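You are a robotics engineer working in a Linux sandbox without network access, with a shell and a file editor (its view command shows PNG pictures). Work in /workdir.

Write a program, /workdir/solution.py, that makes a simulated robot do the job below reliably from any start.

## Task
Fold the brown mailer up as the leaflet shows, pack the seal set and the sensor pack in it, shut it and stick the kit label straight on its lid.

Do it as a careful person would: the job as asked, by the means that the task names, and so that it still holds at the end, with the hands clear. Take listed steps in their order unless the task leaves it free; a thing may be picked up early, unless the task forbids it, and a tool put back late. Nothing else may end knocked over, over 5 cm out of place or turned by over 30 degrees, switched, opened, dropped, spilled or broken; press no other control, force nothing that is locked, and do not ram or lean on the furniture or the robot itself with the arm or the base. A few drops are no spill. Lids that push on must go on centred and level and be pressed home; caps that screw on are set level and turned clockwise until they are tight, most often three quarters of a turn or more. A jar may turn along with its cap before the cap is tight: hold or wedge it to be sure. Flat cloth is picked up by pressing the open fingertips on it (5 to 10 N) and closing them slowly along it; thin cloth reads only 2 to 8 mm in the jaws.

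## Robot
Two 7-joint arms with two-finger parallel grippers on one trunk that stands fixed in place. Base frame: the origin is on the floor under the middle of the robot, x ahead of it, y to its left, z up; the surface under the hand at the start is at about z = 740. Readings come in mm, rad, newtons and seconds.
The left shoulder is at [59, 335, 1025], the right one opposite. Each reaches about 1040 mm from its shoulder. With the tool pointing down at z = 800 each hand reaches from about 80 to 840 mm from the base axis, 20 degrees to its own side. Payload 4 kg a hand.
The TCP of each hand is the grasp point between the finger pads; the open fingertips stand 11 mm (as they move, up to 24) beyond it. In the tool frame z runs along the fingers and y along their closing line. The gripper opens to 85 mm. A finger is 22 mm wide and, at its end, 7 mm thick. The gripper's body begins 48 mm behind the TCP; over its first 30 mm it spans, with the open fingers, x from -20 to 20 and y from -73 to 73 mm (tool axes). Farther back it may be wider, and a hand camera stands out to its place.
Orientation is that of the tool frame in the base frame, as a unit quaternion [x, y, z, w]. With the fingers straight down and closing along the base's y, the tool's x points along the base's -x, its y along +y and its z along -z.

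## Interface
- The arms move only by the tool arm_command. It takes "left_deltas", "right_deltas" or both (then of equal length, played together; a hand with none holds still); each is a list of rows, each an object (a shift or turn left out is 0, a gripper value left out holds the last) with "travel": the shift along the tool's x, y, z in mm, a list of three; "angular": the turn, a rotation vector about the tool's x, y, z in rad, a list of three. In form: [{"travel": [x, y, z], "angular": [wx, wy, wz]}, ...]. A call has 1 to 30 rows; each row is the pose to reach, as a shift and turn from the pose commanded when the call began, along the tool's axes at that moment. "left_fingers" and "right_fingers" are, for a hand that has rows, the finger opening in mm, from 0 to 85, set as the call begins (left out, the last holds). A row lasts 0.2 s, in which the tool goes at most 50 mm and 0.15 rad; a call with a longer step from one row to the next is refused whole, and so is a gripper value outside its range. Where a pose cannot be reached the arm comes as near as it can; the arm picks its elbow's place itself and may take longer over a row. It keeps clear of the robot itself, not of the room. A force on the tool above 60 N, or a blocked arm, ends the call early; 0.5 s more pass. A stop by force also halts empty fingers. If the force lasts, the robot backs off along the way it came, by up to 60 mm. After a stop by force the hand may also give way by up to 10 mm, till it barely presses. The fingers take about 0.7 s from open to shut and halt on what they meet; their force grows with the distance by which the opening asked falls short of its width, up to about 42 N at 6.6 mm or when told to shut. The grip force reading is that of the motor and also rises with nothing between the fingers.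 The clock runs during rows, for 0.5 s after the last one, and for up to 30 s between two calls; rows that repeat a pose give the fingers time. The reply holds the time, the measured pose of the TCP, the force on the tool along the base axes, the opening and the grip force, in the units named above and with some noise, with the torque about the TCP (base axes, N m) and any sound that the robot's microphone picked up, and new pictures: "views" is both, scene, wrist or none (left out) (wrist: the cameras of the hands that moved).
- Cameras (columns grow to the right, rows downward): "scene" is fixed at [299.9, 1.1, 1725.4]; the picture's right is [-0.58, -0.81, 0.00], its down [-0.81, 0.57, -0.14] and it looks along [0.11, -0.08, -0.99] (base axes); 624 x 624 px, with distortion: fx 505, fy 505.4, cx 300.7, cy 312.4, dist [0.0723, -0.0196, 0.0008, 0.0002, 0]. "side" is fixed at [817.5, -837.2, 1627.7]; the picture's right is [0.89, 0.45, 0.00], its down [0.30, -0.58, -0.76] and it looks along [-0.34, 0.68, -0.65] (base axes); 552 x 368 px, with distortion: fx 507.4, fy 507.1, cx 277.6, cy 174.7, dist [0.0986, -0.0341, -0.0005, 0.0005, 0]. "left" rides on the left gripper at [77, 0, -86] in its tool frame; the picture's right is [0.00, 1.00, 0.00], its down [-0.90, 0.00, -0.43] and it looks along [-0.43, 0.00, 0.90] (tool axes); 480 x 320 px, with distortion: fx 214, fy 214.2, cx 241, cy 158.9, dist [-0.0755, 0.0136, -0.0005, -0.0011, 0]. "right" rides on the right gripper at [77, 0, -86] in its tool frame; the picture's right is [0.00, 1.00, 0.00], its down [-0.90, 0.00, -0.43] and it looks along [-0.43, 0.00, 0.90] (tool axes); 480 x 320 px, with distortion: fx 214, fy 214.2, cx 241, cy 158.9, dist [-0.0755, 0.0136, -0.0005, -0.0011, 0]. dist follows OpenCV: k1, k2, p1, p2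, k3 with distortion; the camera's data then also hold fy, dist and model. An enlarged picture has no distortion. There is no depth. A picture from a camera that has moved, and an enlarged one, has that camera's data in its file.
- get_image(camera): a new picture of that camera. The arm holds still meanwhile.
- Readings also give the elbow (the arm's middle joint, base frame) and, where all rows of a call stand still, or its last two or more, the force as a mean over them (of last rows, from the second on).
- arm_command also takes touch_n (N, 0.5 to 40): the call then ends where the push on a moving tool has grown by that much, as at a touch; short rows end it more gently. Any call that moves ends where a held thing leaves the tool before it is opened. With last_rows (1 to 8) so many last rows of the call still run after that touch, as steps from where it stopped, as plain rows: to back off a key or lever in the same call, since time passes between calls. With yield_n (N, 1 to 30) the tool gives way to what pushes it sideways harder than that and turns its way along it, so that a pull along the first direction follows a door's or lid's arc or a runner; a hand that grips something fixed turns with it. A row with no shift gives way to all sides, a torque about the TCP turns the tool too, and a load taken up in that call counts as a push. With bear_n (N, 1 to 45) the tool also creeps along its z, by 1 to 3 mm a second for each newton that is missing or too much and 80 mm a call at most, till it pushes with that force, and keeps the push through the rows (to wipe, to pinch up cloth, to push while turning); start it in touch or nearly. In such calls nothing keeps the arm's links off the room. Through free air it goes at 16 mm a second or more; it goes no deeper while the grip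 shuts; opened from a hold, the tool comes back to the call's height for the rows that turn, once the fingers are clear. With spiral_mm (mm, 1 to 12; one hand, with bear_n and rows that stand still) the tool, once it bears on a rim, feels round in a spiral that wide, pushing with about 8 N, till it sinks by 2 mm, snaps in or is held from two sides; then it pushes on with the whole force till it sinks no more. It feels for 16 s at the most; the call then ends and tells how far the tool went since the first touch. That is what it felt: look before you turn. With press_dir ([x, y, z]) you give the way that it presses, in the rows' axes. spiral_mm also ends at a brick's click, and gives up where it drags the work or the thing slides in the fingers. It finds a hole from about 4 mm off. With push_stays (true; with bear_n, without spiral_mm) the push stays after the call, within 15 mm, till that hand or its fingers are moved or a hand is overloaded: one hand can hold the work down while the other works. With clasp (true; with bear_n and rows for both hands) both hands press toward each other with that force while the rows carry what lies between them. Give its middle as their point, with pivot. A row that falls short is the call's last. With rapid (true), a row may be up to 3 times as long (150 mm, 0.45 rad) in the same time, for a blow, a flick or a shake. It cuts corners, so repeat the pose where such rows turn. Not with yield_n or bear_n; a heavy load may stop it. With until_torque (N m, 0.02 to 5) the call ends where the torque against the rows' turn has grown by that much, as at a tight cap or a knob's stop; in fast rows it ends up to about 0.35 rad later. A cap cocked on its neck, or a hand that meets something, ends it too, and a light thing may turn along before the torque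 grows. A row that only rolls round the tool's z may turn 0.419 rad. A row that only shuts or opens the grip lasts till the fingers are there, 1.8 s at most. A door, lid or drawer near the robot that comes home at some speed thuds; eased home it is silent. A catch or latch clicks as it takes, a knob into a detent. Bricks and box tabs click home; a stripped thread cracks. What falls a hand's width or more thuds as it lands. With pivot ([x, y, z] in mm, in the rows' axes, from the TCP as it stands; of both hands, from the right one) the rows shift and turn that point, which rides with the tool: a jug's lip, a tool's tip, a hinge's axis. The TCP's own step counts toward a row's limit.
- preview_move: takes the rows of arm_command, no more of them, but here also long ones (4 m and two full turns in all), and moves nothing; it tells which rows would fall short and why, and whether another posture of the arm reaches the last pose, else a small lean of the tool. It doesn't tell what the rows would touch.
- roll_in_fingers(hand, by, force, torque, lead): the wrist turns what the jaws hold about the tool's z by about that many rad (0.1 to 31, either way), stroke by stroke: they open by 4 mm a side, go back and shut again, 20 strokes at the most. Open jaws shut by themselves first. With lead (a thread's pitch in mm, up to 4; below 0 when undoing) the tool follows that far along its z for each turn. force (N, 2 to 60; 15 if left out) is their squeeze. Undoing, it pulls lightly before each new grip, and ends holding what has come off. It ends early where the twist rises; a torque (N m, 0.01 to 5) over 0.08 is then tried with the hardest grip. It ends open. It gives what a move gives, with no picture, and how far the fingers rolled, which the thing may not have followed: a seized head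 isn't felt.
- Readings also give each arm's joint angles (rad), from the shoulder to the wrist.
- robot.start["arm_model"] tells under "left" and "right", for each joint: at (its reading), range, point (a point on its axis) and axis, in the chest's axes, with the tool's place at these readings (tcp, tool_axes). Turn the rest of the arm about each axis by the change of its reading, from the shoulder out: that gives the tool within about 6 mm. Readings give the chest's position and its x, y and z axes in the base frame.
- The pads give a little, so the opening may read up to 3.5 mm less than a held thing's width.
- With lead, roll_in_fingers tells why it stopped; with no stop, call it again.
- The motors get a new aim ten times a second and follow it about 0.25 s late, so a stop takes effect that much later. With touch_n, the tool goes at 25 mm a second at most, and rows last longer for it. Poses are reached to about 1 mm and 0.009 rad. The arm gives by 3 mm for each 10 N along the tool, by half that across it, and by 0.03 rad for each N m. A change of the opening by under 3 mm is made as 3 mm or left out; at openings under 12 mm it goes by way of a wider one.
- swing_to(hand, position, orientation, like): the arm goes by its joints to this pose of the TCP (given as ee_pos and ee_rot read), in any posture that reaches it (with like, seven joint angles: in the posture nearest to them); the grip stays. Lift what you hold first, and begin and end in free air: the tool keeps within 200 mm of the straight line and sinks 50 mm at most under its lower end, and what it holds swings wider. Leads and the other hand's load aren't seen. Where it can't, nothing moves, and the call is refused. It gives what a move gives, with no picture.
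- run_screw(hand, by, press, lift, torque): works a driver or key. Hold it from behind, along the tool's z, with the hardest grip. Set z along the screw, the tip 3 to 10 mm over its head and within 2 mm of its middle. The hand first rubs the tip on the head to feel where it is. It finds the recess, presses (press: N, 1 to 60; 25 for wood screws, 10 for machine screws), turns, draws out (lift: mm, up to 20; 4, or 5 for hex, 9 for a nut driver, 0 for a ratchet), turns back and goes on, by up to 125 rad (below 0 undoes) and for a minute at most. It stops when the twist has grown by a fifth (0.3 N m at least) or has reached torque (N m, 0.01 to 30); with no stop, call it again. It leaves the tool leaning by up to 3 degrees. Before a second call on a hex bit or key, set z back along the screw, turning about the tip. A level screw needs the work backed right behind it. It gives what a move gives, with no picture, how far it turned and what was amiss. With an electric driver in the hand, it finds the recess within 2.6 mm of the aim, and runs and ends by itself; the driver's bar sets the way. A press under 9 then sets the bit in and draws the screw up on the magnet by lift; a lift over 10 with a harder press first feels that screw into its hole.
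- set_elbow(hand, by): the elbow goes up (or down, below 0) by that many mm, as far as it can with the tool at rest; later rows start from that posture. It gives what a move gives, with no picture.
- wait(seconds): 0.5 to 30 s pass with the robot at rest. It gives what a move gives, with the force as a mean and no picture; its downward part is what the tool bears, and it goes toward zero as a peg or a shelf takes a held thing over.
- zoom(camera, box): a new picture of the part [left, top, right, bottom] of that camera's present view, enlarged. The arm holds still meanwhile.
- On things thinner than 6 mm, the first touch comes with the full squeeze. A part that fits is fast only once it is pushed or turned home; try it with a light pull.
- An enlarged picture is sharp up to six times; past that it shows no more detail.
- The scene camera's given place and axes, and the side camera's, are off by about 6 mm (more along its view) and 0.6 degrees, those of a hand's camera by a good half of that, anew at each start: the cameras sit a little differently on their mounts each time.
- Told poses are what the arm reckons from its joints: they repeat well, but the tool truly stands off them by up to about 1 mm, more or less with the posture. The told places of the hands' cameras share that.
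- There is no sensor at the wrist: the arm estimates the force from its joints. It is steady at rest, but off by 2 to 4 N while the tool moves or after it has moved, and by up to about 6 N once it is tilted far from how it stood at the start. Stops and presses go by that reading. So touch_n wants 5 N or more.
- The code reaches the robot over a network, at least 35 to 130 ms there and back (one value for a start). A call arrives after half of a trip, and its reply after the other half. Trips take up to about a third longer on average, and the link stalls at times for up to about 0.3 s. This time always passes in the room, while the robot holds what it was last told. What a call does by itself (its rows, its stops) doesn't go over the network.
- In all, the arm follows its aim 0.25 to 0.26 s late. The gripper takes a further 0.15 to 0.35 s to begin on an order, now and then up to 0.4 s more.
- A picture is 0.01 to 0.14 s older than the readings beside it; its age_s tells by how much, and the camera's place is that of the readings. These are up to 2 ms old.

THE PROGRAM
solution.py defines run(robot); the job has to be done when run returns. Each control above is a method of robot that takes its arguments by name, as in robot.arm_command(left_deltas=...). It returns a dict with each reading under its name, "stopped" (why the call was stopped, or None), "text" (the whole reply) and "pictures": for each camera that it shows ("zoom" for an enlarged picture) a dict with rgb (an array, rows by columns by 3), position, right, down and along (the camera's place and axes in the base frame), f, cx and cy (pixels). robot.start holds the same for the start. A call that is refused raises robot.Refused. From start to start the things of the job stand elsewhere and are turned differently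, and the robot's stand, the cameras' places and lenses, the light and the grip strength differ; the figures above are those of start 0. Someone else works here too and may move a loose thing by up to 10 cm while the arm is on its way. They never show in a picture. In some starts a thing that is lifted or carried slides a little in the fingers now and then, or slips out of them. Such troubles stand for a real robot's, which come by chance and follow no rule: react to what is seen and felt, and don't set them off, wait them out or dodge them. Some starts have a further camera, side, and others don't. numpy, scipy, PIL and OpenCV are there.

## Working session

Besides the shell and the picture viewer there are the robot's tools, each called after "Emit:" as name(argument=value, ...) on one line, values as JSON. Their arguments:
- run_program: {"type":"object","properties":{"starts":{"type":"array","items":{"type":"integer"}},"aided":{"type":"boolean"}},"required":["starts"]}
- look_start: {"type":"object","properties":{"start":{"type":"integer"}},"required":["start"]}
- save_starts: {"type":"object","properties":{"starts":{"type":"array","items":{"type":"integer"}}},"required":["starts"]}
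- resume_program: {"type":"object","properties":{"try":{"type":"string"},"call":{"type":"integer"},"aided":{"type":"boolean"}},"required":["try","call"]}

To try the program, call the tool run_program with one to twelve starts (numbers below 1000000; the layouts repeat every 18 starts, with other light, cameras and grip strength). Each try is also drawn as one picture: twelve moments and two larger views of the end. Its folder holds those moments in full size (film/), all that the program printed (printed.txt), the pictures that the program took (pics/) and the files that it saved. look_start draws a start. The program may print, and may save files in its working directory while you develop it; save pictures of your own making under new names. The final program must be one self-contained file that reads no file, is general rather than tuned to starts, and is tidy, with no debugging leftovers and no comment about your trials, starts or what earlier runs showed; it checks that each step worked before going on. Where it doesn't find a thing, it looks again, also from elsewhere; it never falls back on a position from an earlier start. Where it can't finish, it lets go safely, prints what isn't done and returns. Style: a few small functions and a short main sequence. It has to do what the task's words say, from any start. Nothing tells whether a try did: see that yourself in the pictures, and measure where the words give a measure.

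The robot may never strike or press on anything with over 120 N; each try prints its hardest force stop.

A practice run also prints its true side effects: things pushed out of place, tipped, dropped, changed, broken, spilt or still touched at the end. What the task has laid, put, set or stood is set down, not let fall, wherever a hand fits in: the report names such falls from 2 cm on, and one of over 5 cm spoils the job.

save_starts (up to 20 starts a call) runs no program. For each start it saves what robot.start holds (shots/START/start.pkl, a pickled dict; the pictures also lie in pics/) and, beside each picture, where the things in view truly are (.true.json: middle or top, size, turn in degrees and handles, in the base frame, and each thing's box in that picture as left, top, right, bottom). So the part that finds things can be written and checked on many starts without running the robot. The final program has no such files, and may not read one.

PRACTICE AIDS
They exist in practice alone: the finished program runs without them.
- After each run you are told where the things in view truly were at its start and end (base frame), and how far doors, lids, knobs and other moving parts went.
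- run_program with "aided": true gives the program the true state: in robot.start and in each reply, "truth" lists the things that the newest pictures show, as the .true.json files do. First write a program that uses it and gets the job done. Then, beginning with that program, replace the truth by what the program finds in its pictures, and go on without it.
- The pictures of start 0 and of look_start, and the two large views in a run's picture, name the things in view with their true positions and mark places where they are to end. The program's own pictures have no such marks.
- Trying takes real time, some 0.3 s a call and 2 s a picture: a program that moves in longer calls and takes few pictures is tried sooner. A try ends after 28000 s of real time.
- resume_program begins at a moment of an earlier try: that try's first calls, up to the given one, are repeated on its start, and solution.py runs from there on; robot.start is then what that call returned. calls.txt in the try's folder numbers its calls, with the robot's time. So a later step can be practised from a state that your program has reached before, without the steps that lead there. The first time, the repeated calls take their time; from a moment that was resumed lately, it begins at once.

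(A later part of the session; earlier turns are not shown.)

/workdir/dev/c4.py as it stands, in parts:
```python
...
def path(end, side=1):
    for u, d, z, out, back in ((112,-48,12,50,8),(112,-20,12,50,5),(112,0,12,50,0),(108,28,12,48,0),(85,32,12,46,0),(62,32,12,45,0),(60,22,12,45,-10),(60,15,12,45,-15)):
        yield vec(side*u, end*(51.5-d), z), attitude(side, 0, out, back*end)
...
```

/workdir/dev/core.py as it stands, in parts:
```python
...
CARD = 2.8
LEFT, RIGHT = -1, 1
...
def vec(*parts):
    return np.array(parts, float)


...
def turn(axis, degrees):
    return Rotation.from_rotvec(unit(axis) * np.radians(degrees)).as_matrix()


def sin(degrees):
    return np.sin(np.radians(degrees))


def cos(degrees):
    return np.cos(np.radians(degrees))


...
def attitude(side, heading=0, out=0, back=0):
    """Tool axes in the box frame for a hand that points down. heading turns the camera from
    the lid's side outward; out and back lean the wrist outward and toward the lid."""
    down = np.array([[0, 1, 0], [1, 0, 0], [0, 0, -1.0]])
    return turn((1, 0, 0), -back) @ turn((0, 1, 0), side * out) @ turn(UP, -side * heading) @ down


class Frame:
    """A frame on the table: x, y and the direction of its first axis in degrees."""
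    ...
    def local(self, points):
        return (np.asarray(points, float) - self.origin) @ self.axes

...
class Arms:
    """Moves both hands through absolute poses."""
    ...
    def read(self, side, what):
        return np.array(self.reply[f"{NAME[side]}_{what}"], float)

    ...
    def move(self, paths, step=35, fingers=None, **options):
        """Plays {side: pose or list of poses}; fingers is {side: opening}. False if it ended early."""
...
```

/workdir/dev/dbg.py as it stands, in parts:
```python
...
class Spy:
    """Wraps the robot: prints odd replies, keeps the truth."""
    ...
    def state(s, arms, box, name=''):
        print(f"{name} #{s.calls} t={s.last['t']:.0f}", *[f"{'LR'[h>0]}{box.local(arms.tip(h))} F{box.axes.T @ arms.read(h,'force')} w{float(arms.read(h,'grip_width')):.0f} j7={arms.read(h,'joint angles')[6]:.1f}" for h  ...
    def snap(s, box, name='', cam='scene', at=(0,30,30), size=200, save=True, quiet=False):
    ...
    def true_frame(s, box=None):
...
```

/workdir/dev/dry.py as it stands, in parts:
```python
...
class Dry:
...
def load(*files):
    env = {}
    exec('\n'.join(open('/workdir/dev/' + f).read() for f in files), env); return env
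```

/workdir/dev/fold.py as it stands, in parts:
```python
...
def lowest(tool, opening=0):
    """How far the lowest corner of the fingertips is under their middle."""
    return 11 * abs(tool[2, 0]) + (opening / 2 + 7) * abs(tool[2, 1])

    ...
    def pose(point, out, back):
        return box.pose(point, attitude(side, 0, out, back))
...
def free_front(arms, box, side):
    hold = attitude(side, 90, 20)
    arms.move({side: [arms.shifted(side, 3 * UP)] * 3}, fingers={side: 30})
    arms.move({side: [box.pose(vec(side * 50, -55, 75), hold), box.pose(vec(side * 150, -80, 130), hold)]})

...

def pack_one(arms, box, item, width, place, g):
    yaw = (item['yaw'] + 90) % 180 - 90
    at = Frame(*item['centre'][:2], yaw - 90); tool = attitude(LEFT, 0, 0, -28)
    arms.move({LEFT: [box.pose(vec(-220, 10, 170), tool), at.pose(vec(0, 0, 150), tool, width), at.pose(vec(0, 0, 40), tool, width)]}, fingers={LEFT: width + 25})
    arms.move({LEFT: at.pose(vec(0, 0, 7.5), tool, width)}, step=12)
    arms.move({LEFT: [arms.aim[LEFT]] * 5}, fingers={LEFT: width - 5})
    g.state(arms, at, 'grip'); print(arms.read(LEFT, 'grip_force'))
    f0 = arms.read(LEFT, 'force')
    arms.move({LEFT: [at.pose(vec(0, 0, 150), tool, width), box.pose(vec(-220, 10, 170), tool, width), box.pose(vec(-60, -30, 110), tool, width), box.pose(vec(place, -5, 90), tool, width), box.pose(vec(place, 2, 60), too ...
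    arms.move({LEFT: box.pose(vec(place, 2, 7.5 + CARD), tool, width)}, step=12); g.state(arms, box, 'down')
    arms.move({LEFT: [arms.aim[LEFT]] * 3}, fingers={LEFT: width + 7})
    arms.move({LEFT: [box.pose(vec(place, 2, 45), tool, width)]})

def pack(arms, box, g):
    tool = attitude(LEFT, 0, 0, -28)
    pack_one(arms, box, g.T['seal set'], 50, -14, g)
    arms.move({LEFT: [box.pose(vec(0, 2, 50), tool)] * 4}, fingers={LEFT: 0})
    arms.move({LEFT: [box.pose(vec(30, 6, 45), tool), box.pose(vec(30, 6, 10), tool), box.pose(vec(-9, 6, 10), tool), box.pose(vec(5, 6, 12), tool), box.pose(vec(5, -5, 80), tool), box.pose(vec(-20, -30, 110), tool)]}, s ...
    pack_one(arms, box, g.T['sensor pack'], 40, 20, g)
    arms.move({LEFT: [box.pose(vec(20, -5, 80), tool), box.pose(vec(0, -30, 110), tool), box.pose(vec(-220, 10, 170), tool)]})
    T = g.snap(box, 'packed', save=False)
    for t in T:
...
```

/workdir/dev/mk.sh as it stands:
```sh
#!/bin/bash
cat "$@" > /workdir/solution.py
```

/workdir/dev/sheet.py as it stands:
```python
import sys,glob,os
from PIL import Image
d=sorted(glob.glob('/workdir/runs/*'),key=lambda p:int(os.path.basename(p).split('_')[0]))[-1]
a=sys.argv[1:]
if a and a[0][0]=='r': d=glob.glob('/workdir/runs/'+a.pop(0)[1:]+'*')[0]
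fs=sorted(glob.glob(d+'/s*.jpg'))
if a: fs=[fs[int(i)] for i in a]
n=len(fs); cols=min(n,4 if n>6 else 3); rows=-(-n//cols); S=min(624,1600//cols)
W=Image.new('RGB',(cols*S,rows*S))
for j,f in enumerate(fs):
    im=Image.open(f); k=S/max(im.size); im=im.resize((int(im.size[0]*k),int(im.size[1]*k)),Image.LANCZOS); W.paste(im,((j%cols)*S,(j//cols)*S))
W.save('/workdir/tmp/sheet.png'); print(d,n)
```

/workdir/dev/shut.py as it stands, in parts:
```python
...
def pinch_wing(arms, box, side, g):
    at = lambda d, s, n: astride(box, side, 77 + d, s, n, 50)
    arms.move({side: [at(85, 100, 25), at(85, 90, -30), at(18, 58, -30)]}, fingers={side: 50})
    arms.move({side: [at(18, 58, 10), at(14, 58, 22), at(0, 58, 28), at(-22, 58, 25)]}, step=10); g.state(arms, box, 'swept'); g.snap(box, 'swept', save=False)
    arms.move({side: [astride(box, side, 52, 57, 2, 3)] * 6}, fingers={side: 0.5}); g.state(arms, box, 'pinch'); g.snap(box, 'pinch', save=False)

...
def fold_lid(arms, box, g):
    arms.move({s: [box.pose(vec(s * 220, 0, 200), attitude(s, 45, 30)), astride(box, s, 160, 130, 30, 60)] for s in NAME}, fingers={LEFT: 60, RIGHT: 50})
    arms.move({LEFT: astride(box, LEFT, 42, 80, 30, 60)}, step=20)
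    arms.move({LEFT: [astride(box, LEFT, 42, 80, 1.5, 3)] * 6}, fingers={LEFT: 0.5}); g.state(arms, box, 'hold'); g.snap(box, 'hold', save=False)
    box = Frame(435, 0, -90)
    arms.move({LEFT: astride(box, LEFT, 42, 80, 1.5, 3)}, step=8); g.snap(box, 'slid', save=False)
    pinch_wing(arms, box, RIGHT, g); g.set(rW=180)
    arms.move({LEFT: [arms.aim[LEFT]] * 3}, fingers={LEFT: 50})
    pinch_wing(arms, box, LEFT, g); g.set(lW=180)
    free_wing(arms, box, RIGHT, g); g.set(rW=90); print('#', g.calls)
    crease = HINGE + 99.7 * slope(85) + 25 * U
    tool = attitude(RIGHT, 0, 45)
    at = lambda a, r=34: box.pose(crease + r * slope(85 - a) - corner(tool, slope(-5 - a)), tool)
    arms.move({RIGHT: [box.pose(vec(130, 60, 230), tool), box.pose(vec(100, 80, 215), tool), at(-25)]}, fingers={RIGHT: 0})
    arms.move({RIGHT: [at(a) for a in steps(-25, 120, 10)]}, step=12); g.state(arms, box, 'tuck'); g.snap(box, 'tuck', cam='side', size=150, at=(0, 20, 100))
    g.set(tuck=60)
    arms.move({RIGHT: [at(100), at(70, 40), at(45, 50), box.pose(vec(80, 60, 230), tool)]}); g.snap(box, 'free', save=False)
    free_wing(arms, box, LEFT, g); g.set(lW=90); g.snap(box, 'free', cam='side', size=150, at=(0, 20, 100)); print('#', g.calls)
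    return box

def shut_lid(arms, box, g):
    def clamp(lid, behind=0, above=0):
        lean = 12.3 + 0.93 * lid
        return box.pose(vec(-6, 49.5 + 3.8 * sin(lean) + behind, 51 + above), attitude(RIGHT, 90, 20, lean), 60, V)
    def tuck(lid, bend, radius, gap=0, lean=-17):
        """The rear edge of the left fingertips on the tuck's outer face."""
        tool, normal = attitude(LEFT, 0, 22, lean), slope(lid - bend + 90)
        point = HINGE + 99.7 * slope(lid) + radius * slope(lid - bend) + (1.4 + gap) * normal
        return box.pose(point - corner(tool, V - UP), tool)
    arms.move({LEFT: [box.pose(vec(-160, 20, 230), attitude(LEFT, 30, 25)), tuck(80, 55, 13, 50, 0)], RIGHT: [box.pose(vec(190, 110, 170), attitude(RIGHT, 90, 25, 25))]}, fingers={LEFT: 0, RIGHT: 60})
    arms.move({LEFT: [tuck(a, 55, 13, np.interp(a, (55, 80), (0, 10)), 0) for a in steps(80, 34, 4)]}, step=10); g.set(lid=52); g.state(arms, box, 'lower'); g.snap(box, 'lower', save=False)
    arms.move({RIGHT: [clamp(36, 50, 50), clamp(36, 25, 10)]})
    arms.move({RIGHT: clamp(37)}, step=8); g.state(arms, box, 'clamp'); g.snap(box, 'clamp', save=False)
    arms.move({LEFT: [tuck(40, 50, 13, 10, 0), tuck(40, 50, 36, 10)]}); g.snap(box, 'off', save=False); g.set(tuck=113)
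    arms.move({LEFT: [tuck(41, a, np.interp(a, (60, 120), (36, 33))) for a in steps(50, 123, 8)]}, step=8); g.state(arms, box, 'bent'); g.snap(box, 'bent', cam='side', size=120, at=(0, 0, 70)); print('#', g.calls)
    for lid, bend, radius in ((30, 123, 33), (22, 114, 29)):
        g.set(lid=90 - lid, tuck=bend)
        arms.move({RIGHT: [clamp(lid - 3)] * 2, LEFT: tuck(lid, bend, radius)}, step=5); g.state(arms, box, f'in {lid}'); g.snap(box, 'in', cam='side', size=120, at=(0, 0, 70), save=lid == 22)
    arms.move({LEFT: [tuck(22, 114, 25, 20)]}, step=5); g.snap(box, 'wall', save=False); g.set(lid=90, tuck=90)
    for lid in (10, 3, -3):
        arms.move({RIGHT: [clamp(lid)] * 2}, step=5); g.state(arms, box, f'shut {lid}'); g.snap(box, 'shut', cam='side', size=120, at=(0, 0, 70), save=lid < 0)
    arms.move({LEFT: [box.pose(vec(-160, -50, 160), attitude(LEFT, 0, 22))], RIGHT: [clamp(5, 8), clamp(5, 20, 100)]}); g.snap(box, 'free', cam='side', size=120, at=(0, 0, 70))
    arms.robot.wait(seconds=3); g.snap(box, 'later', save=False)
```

```bash
cd /workdir
python3 - <<'E'
import json,glob
for f in sorted(glob.glob('shots/15/pics/*.true.json')):
    for t in json.load(open(f))['things']:
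        if 'label' in t['name'] or 'leaflet' in t['name'] or 'inside' in t['name']: print(f[-22:],t)
E
ls tmp runs/00[2-3]*/ | head -80
```

```text
ics/000_left.true.json {'name': 'brown mailer inside', 'top': [476.0, -24.0, 743.0], 'size': [132.0, 76.0], 'yaw': -107.0}
ics/000_left.true.json {'name': 'kit label', 'centre': [580.0, -322.0, 815.0], 'size': [52.0, 72.0, 0.0], 'yaw': -102.0, 'tilt': 0, 'foot_top_z': [815.0, 816.0], 'box': [-10, 173, 12, 203]}
ics/000_left.true.json {'name': 'label dispenser', 'centre': [663.0, -340.0, 797.0], 'size': [84.0, 164.0, 114.0], 'yaw': -102.0, 'tilt': 0, 'foot_top_z': [740.0, 854.0], 'box': [-10, 174, 55, 252]}
cs/000_right.true.json {'name': 'brown mailer inside', 'top': [476.0, -24.0, 743.0], 'size': [132.0, 76.0], 'yaw': -107.0}
cs/000_right.true.json {'name': 'kit label', 'centre': [580.0, -322.0, 815.0], 'size': [52.0, 72.0, 0.0], 'yaw': -102.0, 'tilt': 0, 'foot_top_z': [815.0, 816.0], 'box': [115, 130, 151, 180]}
cs/000_right.true.json {'name': 'label dispenser', 'centre': [663.0, -340.0, 797.0], 'size': [84.0, 164.0, 114.0], 'yaw': -102.0, 'tilt': 0, 'foot_top_z': [740.0, 854.0], 'box': [105, 148, 174, 235]}
cs/000_scene.true.json {'name': 'brown mailer inside', 'top': [476.0, -24.0, 743.0], 'size': [132.0, 76.0], 'yaw': -107.0}
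cs/000_scene.true.json {'name': 'kit label', 'centre': [580.0, -322.0, 815.0], 'size': [52.0, 72.0, 0.0], 'yaw': -102.0, 'tilt': 0, 'foot_top_z': [815.0, 816.0], 'box': [385, 150, 420, 189]}
cs/000_scene.true.json {'name': 'label dispenser', 'centre': [663.0, -340.0, 797.0], 'size': [84.0, 164.0, 114.0], 'yaw': -102.0, 'tilt': 0, 'foot_top_z': [740.0, 854.0], 'box': [379, 117, 402, 154]}
ics/000_side.true.json {'name': 'brown mailer inside', 'top': [476.0, -24.0, 743.0], 'size': [132.0, 76.0], 'yaw': -107.0}
ics/000_side.true.json {'name': 'kit label', 'centre': [580.0, -322.0, 815.0], 'size': [52.0, 72.0, 0.0], 'yaw': -102.0, 'tilt': 0, 'foot_top_z': [815.0, 816.0], 'box': [245, 93, 273, 105]}
ics/000_side.true.json {'name': 'label dispenser', 'centre': [663.0, -340.0, 797.0], 'size': [84.0, 164.0, 114.0], 'yaw': -102.0, 'tilt': 0, 'foot_top_z': [740.0, 854.0], 'box': [206, 76, 264, 125]}
runs/002_start7/:
calls.txt
film
film.png
pics
printed.txt
solution.py
z_blank.png
z_disp.png
z_lf_a.png
z_lf_all.png
z_lf_b.png
z_lf_c.png
z_step1.png
z_step2.png
z_step3.png
z_step4.png
z_step5.png
z_step6.png
z_step7.png
z_step8.png

runs/003_start8/:
calls.txt
film
film.png
pics
printed.txt
s00.jpg
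s01.jpg
s02.jpg
solution.py

tmp:
geo.py
o.png
rect.png
rect.py
sheet.png
sheet0.png
sheet1.png
sheet2.png
steps.png
tab.py
top.png
top.py
```

```bash
cd /workdir; python3 - <<'E'
from PIL import Image
fs=['z_disp','z_lf_a','z_lf_b','z_lf_c']
W=Image.new('RGB',(1248,1248))
for i,f in enumerate(fs):
    im=Image.open(f'runs/002_start7/{f}.png'); print(im.size); im.thumbnail((624,624)); W.paste(im,((i%2)*624,(i//2)*624))
W.save('tmp/o.png')
E
```

```text
(624, 624)
(624, 624)
(624, 624)
(624, 624)
```

View /workdir/tmp/o.png

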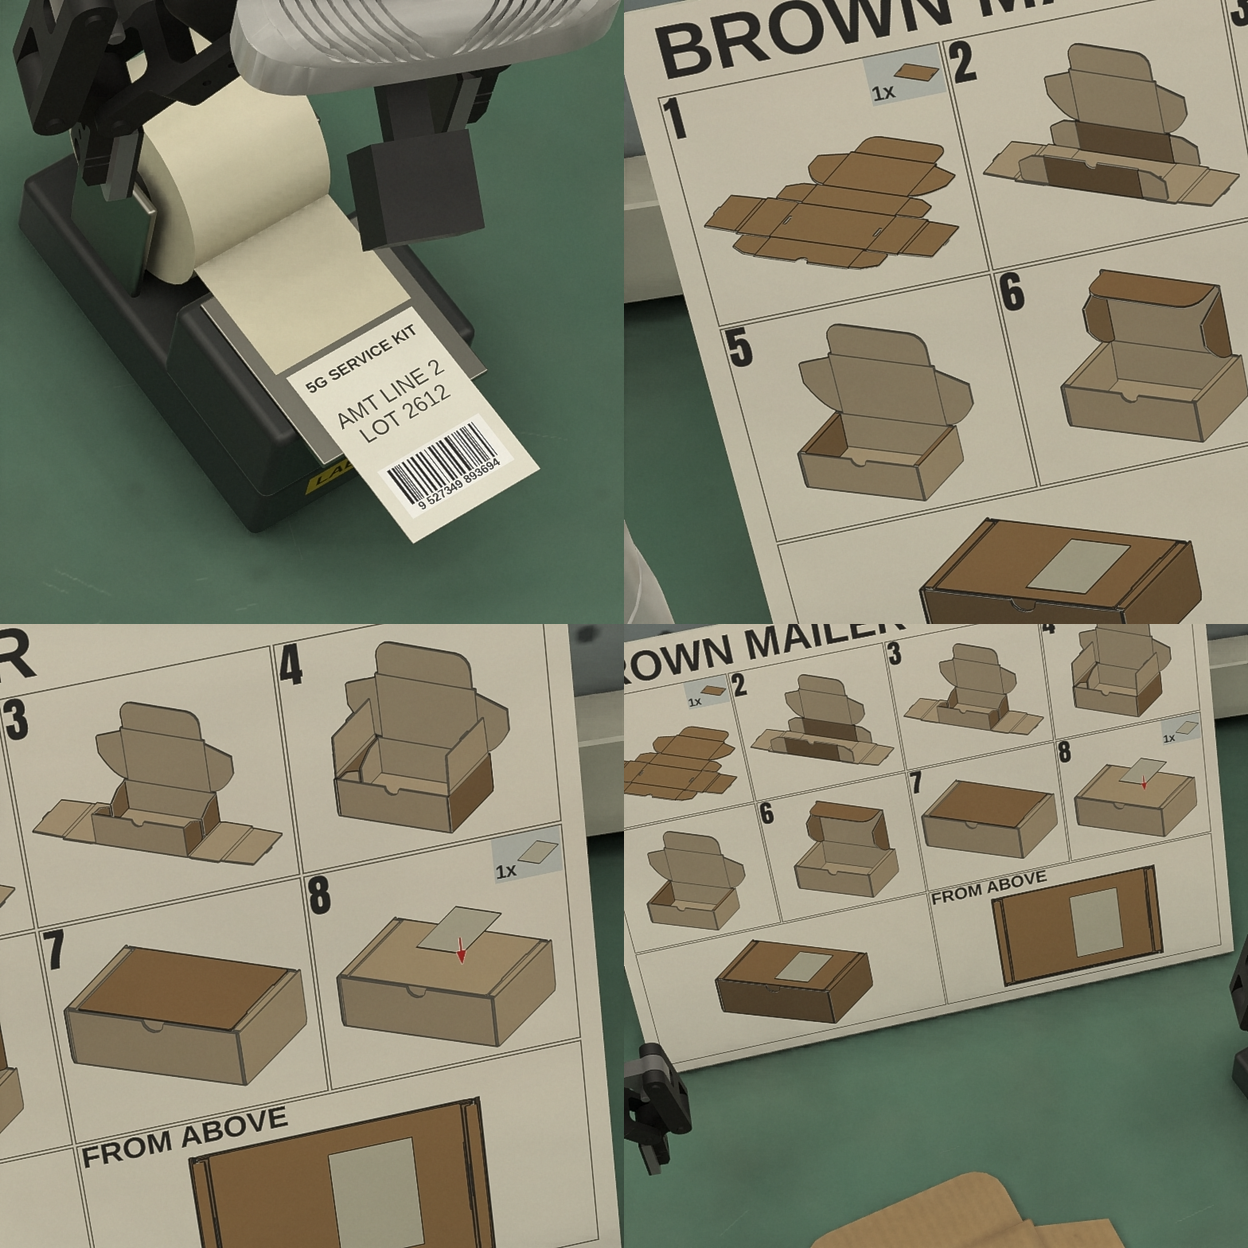

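```bash
cd /workdir; python3 - <<'E'
import json,glob,numpy as np
for s in range(18):
    T={}
    for f in glob.glob(f'shots/{s}/pics/*.true.json'):
        for t in json.load(open(f))['things']: T[t['name']]=t
    l=T.get('kit label'); d=T.get('label dispenser')
    if not l: print(s,'none'); continue
    y=np.radians(l['yaw']); u=np.array([np.cos(y),np.sin(y),0]); v=np.array([-u[1],u[0],0]); c=np.array(l['centre'])
    r=[]
    for phi,beta,p in ((90,25,c+18*u-23*v),(90,0,c+18*u-23*v),(60,25,c+18*u-26*v),(0,35,c-26*v),(0,55,c-26*v)):
        h=u*np.sin(np.radians(phi))-v*np.cos(np.radians(phi)); w=p+333*(h*np.cos(np.radians(beta))+[0,0,np.sin(np.radians(beta))])
        r.append(int(np.linalg.norm(w-[59,-335,1025])))
    m=T['brown mailer']
    print(s,l['centre'],l['yaw'],l['size'],d['centre'][:2] if d else None,r,'mailer',m['centre'][:2],m['yaw'])
E
```

```text
0 [508.0, -305.0, 815.0] -79.0 [52.0, 72.0, 0.0] [592.0, -289.0] [570, 623, 435, 159, 244] mailer [368.0, -28.0] -108.0
1 [368.0, -289.0, 815.0] -98.0 [52.0, 72.0, 0.0] [452.0, -301.0] [367, 435, 237, 90, 136] mailer [347.0, 5.0] -79.0
2 [519.0, -386.0, 815.0] -95.0 [52.0, 72.0, 0.0] [604.0, -394.0] [554, 606, 413, 165, 253] mailer [357.0, -27.0] -71.0
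3 [465.0, -415.0, 815.0] -127.0 [52.0, 72.0, 0.0] [533.0, -466.0] [382, 441, 229, 195, 246] mailer [340.0, -116.0] -103.0
4 [569.0, -243.0, 815.0] -120.0 [52.0, 72.0, 0.0] [643.0, -286.0] [379, 428, 236, 348, 384] mailer [421.0, 29.0] -108.0
5 [550.0, -387.0, 815.0] -72.0 [52.0, 72.0, 0.0] [631.0, -361.0] [677, 729, 557, 252, 314] mailer [450.0, -52.0] -128.0
6 [507.0, -370.0, 815.0] -59.0 [52.0, 72.0, 0.0] [580.0, -326.0] [677, 732, 576, 269, 306] mailer [549.0, 11.0] 105.0
7 [497.0, -364.0, 815.0] -69.0 [52.0, 72.0, 0.0] [576.0, -333.0] [632, 686, 518, 210, 266] mailer [332.0, -89.0] -74.0
8 [525.0, -258.0, 815.0] -95.0 [52.0, 72.0, 0.0] [610.0, -265.0] [484, 536, 331, 198, 274] mailer [366.0, 74.0] -89.0
9 [617.0, -364.0, 815.0] -115.0 [52.0, 72.0, 0.0] None [511, 555, 354, 303, 372] mailer [436.0, -105.0] -83.0
10 [459.0, -290.0, 815.0] -112.0 [52.0, 72.0, 0.0] [538.0, -322.0] [361, 423, 209, 200, 243] mailer [414.0, -71.0] -108.0
11 [615.0, -271.0, 815.0] -104.0 [52.0, 72.0, 0.0] [697.0, -291.0] [520, 564, 363, 299, 369] mailer [386.0, 19.0] -60.0
12 [505.0, -324.0, 815.0] -120.0 [52.0, 72.0, 0.0] None [374, 431, 220, 247, 291] mailer [366.0, -30.0] -100.0
13 [416.0, -305.0, 815.0] -76.0 [52.0, 72.0, 0.0] [499.0, -284.0] [506, 565, 386, 81, 160] mailer [456.0, 98.0] -106.0
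14 [499.0, -378.0, 815.0] -72.0 [52.0, 72.0, 0.0] [580.0, -353.0] [630, 684, 514, 207, 265] mailer [376.0, 1.0] -119.0
15 [580.0, -322.0, 815.0] -102.0 [52.0, 72.0, 0.0] [663.0, -340.0] [527, 575, 372, 241, 320] mailer [472.0, -23.0] -107.0
16 [566.0, -307.0, 815.0] -87.0 [52.0, 72.0, 0.0] None [584, 633, 437, 209, 297] mailer [490.0, 165.0] -102.0
17 [390.0, -220.0, 815.0] -72.0 [52.0, 72.0, 0.0] [471.0, -194.0] [457, 519, 330, 55, 147] mailer [333.0, 135.0] -114.0
```

```bash
cd /workdir/dev; python3 - <<'E'
s=open('fold.py').read()
i=s.index('def pack_one')
s=s[:i]+'''def pack_one(arms, box, item, width, place, g):
    yaw = (item['yaw'] + 90) % 180 - 90
    at = Frame(*item['centre'][:2], yaw - 90); tool = attitude(LEFT, 0, 0, -28)
    arms.move({LEFT: [box.pose(vec(-220, 10, 170), tool), at.pose(vec(0, 0, 150), tool, width), at.pose(vec(0, 0, 40), tool, width)]}, fingers={LEFT: width + 25})
    arms.move({LEFT: at.pose(vec(0, 0, 9), tool, width)}, step=12)
    arms.move({LEFT: [arms.aim[LEFT]] * 5}, fingers={LEFT: width - 5})
    g.state(arms, at, 'grip'); print(arms.read(LEFT, 'grip_force'))
    tilt = turn(V, -16 * np.sign(place))
    put = lambda z, v=2: box.pose(vec(place, v, CARD + width / 2 * sin(16)) + tilt @ vec(0, 0, 9 + z), tilt @ tool, width)
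    arms.move({LEFT: [at.pose(vec(0, 0, 150), tool, width), box.pose(vec(-220, 10, 170), tool, width), box.pose(vec(-60, -30, 110), tool, width), put(75, -5), put(42)]}); g.state(arms, box, 'over')
    arms.move({LEFT: put(0)}, step=12); g.state(arms, box, 'down')
    arms.move({LEFT: [arms.aim[LEFT]] * 3}, fingers={LEFT: width + 7})
    arms.move({LEFT: [put(35), put(70, -5), box.pose(vec(0, -30, 110), tool), box.pose(vec(-220, 10, 170), tool)]})

def pack(arms, box, g):
    pack_one(arms, box, g.T['seal set'], 50, -31, g)
    pack_one(arms, box, g.T['sensor pack'], 40, 34, g)
    T = g.snap(box, 'packed', save=False)
    for t in T:
        if t['name'] in ('seal set', 'sensor pack'): print(t['name'], box.local(t['centre']), t['yaw'] - box.yaw)
'''
open('fold.py','w').write(s)
s=open('shut.py').read()
s=s.replace("    arms.robot.wait(seconds=3); g.snap(box, 'later', save=False)\n","")
s+='''
def press_lid(arms, box, g):
    tool = attitude(LEFT, 0, 15)
    at = lambda z: box.pose(vec(0, -34, z + lowest(tool)), tool)
    arms.move({LEFT: [box.pose(vec(-60, -34, 130), tool), at(80)]})
    for z in (62, 59, 56, 53, 50):
        arms.move({LEFT: [at(z)] * 2}, step=8); g.state(arms, box, f'press {z}'); g.snap(box, 'press', save=False)
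        if arms.read(LEFT, 'force')[2] > 8: break
    arms.move({LEFT: [at(90), box.pose(vec(-160, 0, 160), tool)]}); g.snap(box, 'free', cam='side', size=120, at=(0, 0, 70))

def take_label(arms, label, g):
    tool = attitude(RIGHT, 0, 82)
    at = lambda u, v=0, z=0: label.pose(vec(u, v - 23, 75 + z), tool)
    arms.move({RIGHT: [label.pose(vec(90, -60, 220), attitude(RIGHT, 0, 40)), at(80, -10, 50), at(60)]}, fingers={RIGHT: 30})
    arms.move({RIGHT: at(14)}, step=12); g.state(arms, label, 'at label')
    arms.move({RIGHT: [at(14)] * 6}, fingers={RIGHT: 0}); g.state(arms, label, 'pinch'); g.snap(label, 'pinch', size=80, at=(0, 0, 75), quiet=True)
    arms.move({RIGHT: at(14, -8, 8)}, step=4); g.state(arms, label, 'pull'); g.snap(label, 'pull', cam='side', size=80, at=(0, 0, 75), quiet=True)
    arms.move({RIGHT: at(14, -50, 40)}, step=8); g.state(arms, label, 'pull'); T = g.snap(label, 'off', cam='side', size=80, at=(0, -50, 115), quiet=True)
    g.snap(label, 'off', size=80, at=(0, -50, 115), quiet=True)
    print([t for t in T if t['name'] == 'kit label'])
'''
open('shut.py','w').write(s)
E
cat > m13.py <<'E'

def run(robot):
    g = Spy(robot); arms = Arms(g); box = Frame(412.5, 11.5, -94.7)
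    arms.move({RIGHT: box.pose(vec(260, -20, 200), attitude(RIGHT, 0, 20))})
    free_front(arms, box, LEFT)
    g.T['seal set'] = dict(centre=[433, 320, 748], yaw=-65); g.T['sensor pack'] = dict(centre=[667, 178, 748], yaw=58)
    pack(arms, box, g); box = g.true_frame(box); print('#', g.calls, box.x, box.y, box.yaw)
    box = fold_lid(arms, box, g); box = g.true_frame(box)
    shut_lid(arms, box, g); box = g.true_frame(box); print('#', g.calls, box.x, box.y, box.yaw)
    press_lid(arms, box, g); print('#', g.calls)
    take_label(arms, Frame(580, -322, -102), g)
E
cat > /tmp/t2.py <<'E'
import sys; sys.path.insert(0,'/workdir/dev')
from dry import *
E=load('core.py','fold.py','shut.py'); globals().update({k:v for k,v in E.items() if not k.startswith('__')})
box=Frame(412,11,-94)
ang=dict(F=90,B=90,lid=10,lO=90,lT=81,lI=98,lfe=90,rfe=90,lbe=90,rbe=90,rO=90,rT=80,rI=100)
d=Dry(box,{LEFT:box.pose(vec(-150,-80,130),attitude(LEFT,90,20)),RIGHT:box.pose(vec(260,-20,200),attitude(RIGHT,0,20),22)},ang,skip=('rfe','rbe','lfe','lbe'))
d.T['seal set'] = dict(centre=[433, 320, 748], yaw=-65); d.T['sensor pack'] = dict(centre=[667, 178, 748], yaw=58)
a=Arms(d); pack(a,box,d)
E
python3 /tmp/t2.py; sed -i "s/g.state(arms, box, 'swept'); g.snap(box, 'swept', save=False)/pass/; s/g.state(arms, box, 'pinch'); g.snap(box, 'pinch', save=False)/pass/; s/; g.snap(box, 'tuck', cam='side', size=150, at=(0, 20, 100))//" shut.py; ./mk.sh core.py dbg.py fold.py shut.py m13.py
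```

```text
0.0
#4 L[-17, 2, 58]w45 (24): l.tuck=-3(camera@23) 
#5 L[-29, 2, 18]w45 (4): l.tuck=-2(camera@0) l.lid=5(camera@2) l.F=3(inner@3) l.base=2(pad@3) 
#6 L[-28, 1, 20]w57 (3): l.base=2(pad@0) l.F=3(inner@0) l.lid=5(camera@0) l.tuck=3(camera@0) 
#7 L[-220, 8, 174]w57 (14): l.F=7(inner@0) l.lid=5(camera@0) l.tuck=-3(camera@1) 
0.0
#11 L[20, 2, 57]w35 (24): l.tuck=-2(camera@23) 
#12 L[32, 2, 16]w35 (4): l.tuck=-2(camera@0) l.lid=5(camera@2) l.F=3(inner@3) l.base=2(pad@3) 
#13 L[31, 2, 18]w47 (3): l.base=2(pad@0) l.F=3(inner@0) l.lid=6(camera@0) l.tuck=4(camera@0) l.rT=8(coupler@0) l.rI=8(coupler@0) 
#14 L[-220, 9, 172]w47 (14): l.F=6(inner@0) l.lid=5(camera@0) l.tuck=-2(camera@1) 
```

```bash
cd /workdir/dev; sed -i 's/put(75, -5), put(42)\]/put(75, -12), put(55, -4), put(30, -2)]/; s/\[put(35), put(70, -5), box/[put(25, -3), put(70, -20), box/' fold.py; python3 /tmp/t2.py | grep '^#'; ./mk.sh core.py dbg.py fold.py shut.py m13.py
```

```text
#4 L[-20, -2, 46]w45 (25): l.tuck=2(camera@24) 
#5 L[-29, 2, 18]w45 (3): l.tuck=2(camera@0) l.F=3(inner@2) l.lid=5(camera@2) l.base=2(pad@2) 
#6 L[-28, 1, 20]w57 (3): l.base=2(pad@0) l.F=3(inner@0) l.lid=5(camera@0) l.tuck=3(camera@0) 
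#7 L[-220, 8, 174]w57 (13): l.F=6(inner@0) l.lid=7(camera@0) l.tuck=3(camera@0) 
#11 L[23, -2, 45]w35 (25): l.tuck=3(camera@24) 
#12 L[32, 2, 16]w35 (3): l.tuck=3(camera@0) l.F=3(inner@2) l.lid=6(camera@2) l.base=2(pad@2) 
#13 L[31, 2, 18]w47 (3): l.base=2(pad@0) l.F=3(inner@0) l.lid=6(camera@0) l.tuck=4(camera@0) l.rT=8(coupler@0) l.rI=8(coupler@0) 
#14 L[-220, 9, 172]w47 (13): l.F=6(inner@0) l.lid=8(camera@0) l.tuck=4(camera@0) 
```

Emit:
resume_program(try="026_start15", call=229, aided=true)

```text
start 15: the program ran to its end; ended at 448 s after 93 calls; force stops 0; side effects: sk label is still touched; picture: runs/034_start15/film.png
truly, at the start (base frame, mm): brown mailer middle [472.0, -23.0, 741.0], turned -107.0 degrees; seal set middle [433.0, 320.0, 748.0], turned -65.0 degrees; brown mailer inside top [476.0, -24.0, 743.0], turned -107.0 degrees; sensor pack middle [667.0, 178.0, 748.0], turned 58.0 degrees; kit label middle [580.0, -322.0, 815.0], turned -102.0 degrees; brown mailer right back ear middle [517.0, -148.0, 741.0], turned to 0.0 degrees (shut 90.0, open 0.0); brown mailer right lid wing middle [597.0, -161.0, 741.0], turned to 0.0 degrees (shut 90.0, open 0.0); brown mailer right outer wall middle [439.0, -135.0, 741.0], turned to -0.0 degrees (shut 90.0, open 0.0); brown mailer right wall top middle [430.0, -165.0, 741.0], turned to -0.0 degrees (shut 90.0, open 0.0); brown mailer right inner wall middle [421.0, -195.0, 741.0], turned to -0.0 degrees (shut 90.0, open 0.0); brown mailer back wall middle [549.0, -45.0, 741.0], turned to -0.0 degrees (shut 90.0, open 0.0); brown mailer lid middle [624.0, -68.0, 741.0], turned to -0.0 degrees (shut 90.0, open 0.0); brown mailer right front ear middle [367.0, -103.0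, 741.0], turned to -0.0 degrees (shut 90.0, open 0.0); label dispenser middle [663.0, -340.0, 797.0], turned -102.0 degrees; brown mailer tuck flap middle [696.0, -89.0, 741.0], turned to -0.0 degrees (shut 90.0, open 0.0); brown mailer front wall middle [396.0, 0.0, 741.0], turned to 0.0 degrees (shut 90.0, open 0.0)
truly, at the end (base frame, mm): brown mailer middle [418.0, -9.0, 741.0], turned -91.0 degrees; seal set middle [426.0, 27.0, 751.0], turned -4.0 degrees; brown mailer inside top [422.0, -9.0, 743.0], turned -91.0 degrees; sensor pack middle [421.0, -43.0, 751.0], turned -1.0 degrees; kit label middle [530.0, -312.0, 854.0], turned -102.0 degrees; brown mailer left wall top middle [420.0, 76.0, 799.0], turned to 81.0 degrees (shut 90.0, open 0.0); brown mailer left outer wall middle [420.0, 79.0, 770.0], turned to 89.6 degrees (shut 90.0, open 0.0); brown mailer left inner wall middle [420.0, 72.0, 772.0], turned to 98.2 degrees (shut 90.0, open 0.0); label dispenser middle [663.0, -340.0, 797.0], turned -102.0 degrees; brown mailer lid middle [419.0, -9.0, 796.0], turned to 91.4 degrees (shut 90.0, open 0.0); brown mailer tuck flap middle [369.0, -8.0, 769.0], turned to 88.1 degrees (shut 90.0, open 0.0); brown mailer back wall middle [469.0, -10.0, 770.0], turned to 91.2 degrees (shut 90.0, open 0.0); brown mailer front wall middle [366.0, -8.0, 770.0], turned to 89.2 degrees (shut 90.0, open 0.0); brown mailer right wall top middle [416.0, -94.0, 799.0], turned to 78.6 degrees (shut 90.0, open 0.0); brown mailer right back ear middle [445.0, -95.0, 768.0], turned to 89.5 degrees (shut 90.0, open 0.0); brown mailer right outer wall middle [416.0, -98.0, 770.0], turned to 89.6 degrees (shut 90.0, open 0.0)
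truly, parts that move: brown mailer right back ear turns from 90 (shut) to 0 (open) degrees: 0 at the start, 0 to 89.5 on the way, 89.5 at the end; brown mailer right lid wing turns from 90 (shut) to 0 (open) degrees: 0 at the start, -0.1 to 172 on the way, 103 at the end; brown mailer right outer wall turns from 90 (shut) to 0 (open) degrees: -0 at the start, -0 to 89.6 on the way, 89.6 at the end; brown mailer right wall top turns from 90 (shut) to 0 (open) degrees: -0 at the start, -0 to 78.9 on the way, 78.6 at the end; brown mailer right inner wall turns from 90 (shut) to 0 (open) degrees: -0 at the start, -0 to 100.5 on the way, 100.5 at the end; brown mailer back wall turns from 90 (shut) to 0 (open) degrees: -0 at the start, -0 to 91.3 on the way, 91.2 at the end; brown mailer lid turns from 90 (shut) to 0 (open) degrees: -0 at the start, -0 to 91.4 on the way, 91.4 at the end; brown mailer right front ear turns from 90 (shut) to 0 (open) degrees: -0 at the start, -0 to 89.5 on the way, 89.5 at the end
9] F[-1.  -0.9  0.2] w0 j7=-0.0 R[-6.3 21.6 59. ] F[-0.9  2.7  2.4] w60 j7=-1.4
  [2 shut] base[-0.5 -5.   1. ] dyaw-1 tilt0 F=89 B=91 lid=85 tuck=95 rbe=90 lT=81 lI=98 rT=79 rI=100 lW=103 rW=103
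shut -3 #67 t=424 L[  6.2 -73.   68.9] F[-1.  -1.6 -0.3] w0 j7=-0.0 R[-5.7 20.1 55.6] F[-0.2  2.2  0.7] w60 j7=-1.4
  [3 shut] base[-0.5 -6.   1. ] dyaw-1 tilt0 F=89 B=91 lid=91 tuck=88 rbe=90 lT=81 lI=98 rT=79 rI=100 lW=103 rW=103
  [4 free] base[-0.5 -6.   1. ] dyaw-1 tilt0 B=91 lid=91 lbe=90 rbe=90 lO=90 lT=81 lI=98 rT=79 rI=100 lW=103 rW=103
# 71 418.2540687684822 -9.042260967407683 -91.01855907291306
press 62 #73 t=430 L[ -0.1 -34.2  63.8] F[-0.9  0.7  0.3] w0 j7=-0.4 R[ -6.9  47.3 159.2] F[1.2 1.6 0.7] w60 j7=-1.6
  [4 press] base[-0.  -0.3  1. ] dyaw0 tilt0 F=89 B=91 lid=91 tuck=88 lfe=89 lO=90 lT=81 lI=98 rT=79 lW=103 rW=103
press 59 #75 t=431 L[ -0.1 -34.2  60.8] F[-1.   0.1  0. ] w0 j7=-0.4 R[ -6.9  47.3 159.2] F[1.2 1.6 0.7] w60 j7=-1.6
  [4 press] base[-0.  -0.3  1. ] dyaw0 tilt0 F=89 B=91 lid=91 tuck=88 lfe=89 lO=90 lT=81 lI=98 rT=79 lW=103 rW=103
press 56 #77 t=432 L[ -0.  -34.1  57.5] F[-1.3 -0.   0.2] w0 j7=-0.4 R[ -6.9  47.3 159.2] F[1.3 1.7 0.6] w60 j7=-1.6
  [4 press] base[-0.  -0.3  1. ] dyaw0 tilt0 F=89 B=91 lid=91 tuck=88 lfe=89 lO=90 lT=81 lI=98 rT=79 lW=103 rW=103
press 53 #79 t=433 L[  0.2 -33.5  56.6] F[-2.1 -0.8  4.3] w0 j7=-0.4 R[ -6.8  47.3 159.1] F[1.4 1.8 0.4] w60 j7=-1.6
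  [4 press] base[-0.  -0.3  1. ] dyaw0 tilt0 F=89 B=91 lid=91 tuck=88 lfe=89 lO=90 lT=81 lI=98 rT=79 lW=103 rW=103
press 50 #81 t=434 L[  0.2 -33.5  56.3] F[-2.8 -1.4  9.2] w0 j7=-0.4 R[ -6.9  47.2 159.3] F[1.2 1.8 0.7] w60 j7=-1.6
  [4 press] base[-0.  -0.3  1. ] dyaw0 tilt0 F=89 B=91 lid=91 tuck=88 lfe=89 lO=90 lT=81 lI=98 rT=79 lW=103 rW=103
  [5 free] base[-0.  -0.3  1. ] dyaw0 tilt0 B=91 lid=91 lbe=90 rbe=90 lO=90 lT=81 lI=98 rT=79 rI=100 lW=103 rW=103
# 84
at label #86 t=442 L[-429.8 -254.3  159.9] F[-0.8 -0.9 -0.8] w0 j7=-0.0 R[ 13.6 -22.4  75.7] F[-0.9  0.5  1.2] w30 j7=1.1
pinch #87 t=445 L[-429.8 -254.4  159.9] F[-0.8 -0.9 -0.8] w0 j7=-0.0 R[ 12.9 -22.2  76.3] F[-2.8  0.6  2.9] w0 j7=1.1
pull #89 t=446 L[-429.7 -254.3  159.9] F[-0.5 -0.9 -0.9] w0 j7=-0.0 R[ 13.7 -30.   84. ] F[-0.8  1.4  0.5] w0 j7=1.1
pull #91 t=448 L[-429.7 -254.3  159.9] F[-0.5 -0.8 -0.9] w0 j7=-0.0 R[ 13.2 -72.4 115.5] F[-0.9  0.9 -0.3] w0 j7=1.2
[{'name': 'kit label', 'centre': [530.0, -312.0, 854.0], 'size': [52.0, 72.0, 0.0], 'yaw': -102.0, 'tilt': 5, 'foot_top_z': [851.0, 857.0]}]
```

```bash
cd /workdir
grep -n "seal\|sensor\|^#\|^down\|bent\|!" runs/034*/printed.txt | cut -c1-200; python3 dev/sheet.py 5 6 7 8 9; tail -2 runs/034*/calls.txt
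```

```text
4:down #8 t=335 L[-29.1   2.7  18.3] F[ 0.8 -0.1  0.5] w49 j7=-1.2 R[259.1 -19.4 200.9] F[0.6 0.5 0.1] w26 j7=0.5
8:down #15 t=354 L[31.3  1.7 16.9] F[-0.2  0.1 -1.3] w39 j7=-1.1 R[259.2 -19.4 200.9] F[0.5 0.2 0.1] w26 j7=0.5
10:seal set [-33.9   3.7  11. ] 87.7
11:sensor pack [31.4  2.1 11. ] 89.7
12:# 20 412.0 12.666666666666666 -95.161346497584
17:# 36
22:# 45
28:bent #55 t=417 L[  6.6 -45.   90.2] F[ 0.1 -8.1  2. ] w0 j7=0.0 R[-5.7 33.4 73. ] F[0.3 6.5 2.9] w60 j7=-1.8
29:  [1 bent] base[0.5 1.  1. ] dyaw-1 tilt0 F=90 B=91 lid=50 tuck=116 lbe=90 rbe=90 lT=81 lI=98 rT=79 lW=103 rW=103
30:# 56
43:# 71 418.2540687684822 -9.042260967407683 -91.01855907291306
55:# 84
/workdir/runs/034_start15 5
321 448.0 s zoom
322 448.1 s zoom
```

View /workdir/tmp/sheet.png

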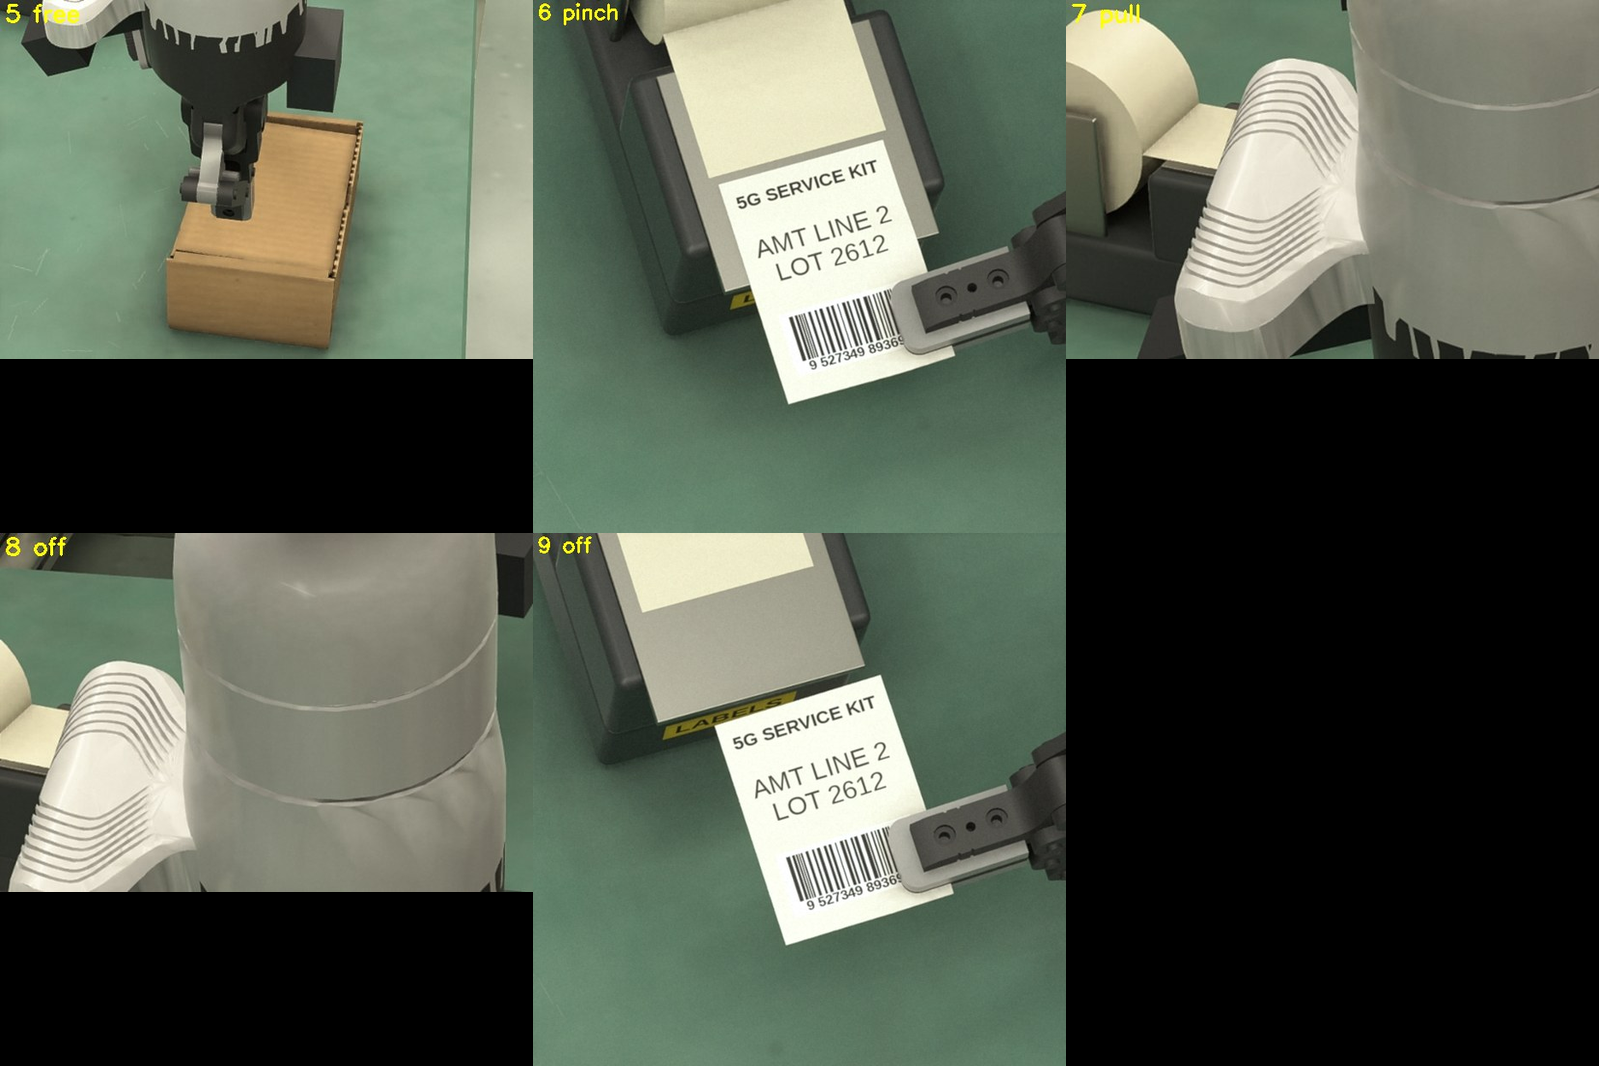

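```bash
cd /workdir/dev; cat >> shut.py <<'E'

def stick_label(arms, box, g):
    def show(name, save=False, cam='scene'):
        g.state(arms, box, name)
        for t in g.snap(box, name, cam=cam, size=70, at=(18, 0, 60), quiet=True, save=save):
            if t['name'] == 'kit label': print('   ', box.local(t['centre']), t['yaw'] - box.yaw, t['size'], t['tilt'], t['foot_top_z'])
    hold, press = attitude(RIGHT, 0, 65), attitude(LEFT, 90, 12)
    at = lambda u, z: box.pose(vec(u, -23, 59 + z), hold)
    on = lambda u, v, z: box.pose(vec(u, v, 59 + z + lowest(press)), press)
    arms.move({RIGHT: [box.pose(vec(150, -23, 150), hold), at(30, 45)], LEFT: [on(-90, 0, 80)]})
    arms.move({RIGHT: [at(30, 18), at(32, 11)]}, step=5); show('laid', True)
    arms.move({LEFT: [on(-10, 0, 40), on(1, 0, 12)]})
    for u, v in ((1, 0), (1, 24), (18, 24), (1, -22)):
        arms.move({LEFT: [on(u, v, 8), on(u, v, -4), on(u, v, -4)] + ([on(u, v, 8)] if v > -20 else [])}, step=10)
    show('held', True)
    arms.move({RIGHT: [at(31, 16)] * 5}, fingers={RIGHT: 13}); show('open', True)
    for u in (36, 42, 50, 70):
        arms.move({RIGHT: at(u, 16)}, step=3); show(f'out {u}', u in (42, 70))
    arms.move({RIGHT: box.pose(vec(170, -23, 150), hold), LEFT: on(1, -22, 10)})
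    for u, v in ((18, -24), (18, 0), (35, 24), (35, 0), (35, -24)):
        arms.move({LEFT: [on(u, v, 10), on(u, v, -4), on(u, v, -4), on(u, v, 10)]}, step=10)
    arms.move({LEFT: [on(0, 0, 60), on(-180, 0, 120)]}); show('done', True); show('done', True, 'side'); g.snap(box, save=False)
E
cat > m14.py <<'E'

def run(robot):
    g = Spy(robot); arms = Arms(g); box = Frame(418.3, -9, -91)
    stick_label(arms, box, g)
E
./mk.sh core.py dbg.py fold.py shut.py m14.py
```

```text
(no output)
```

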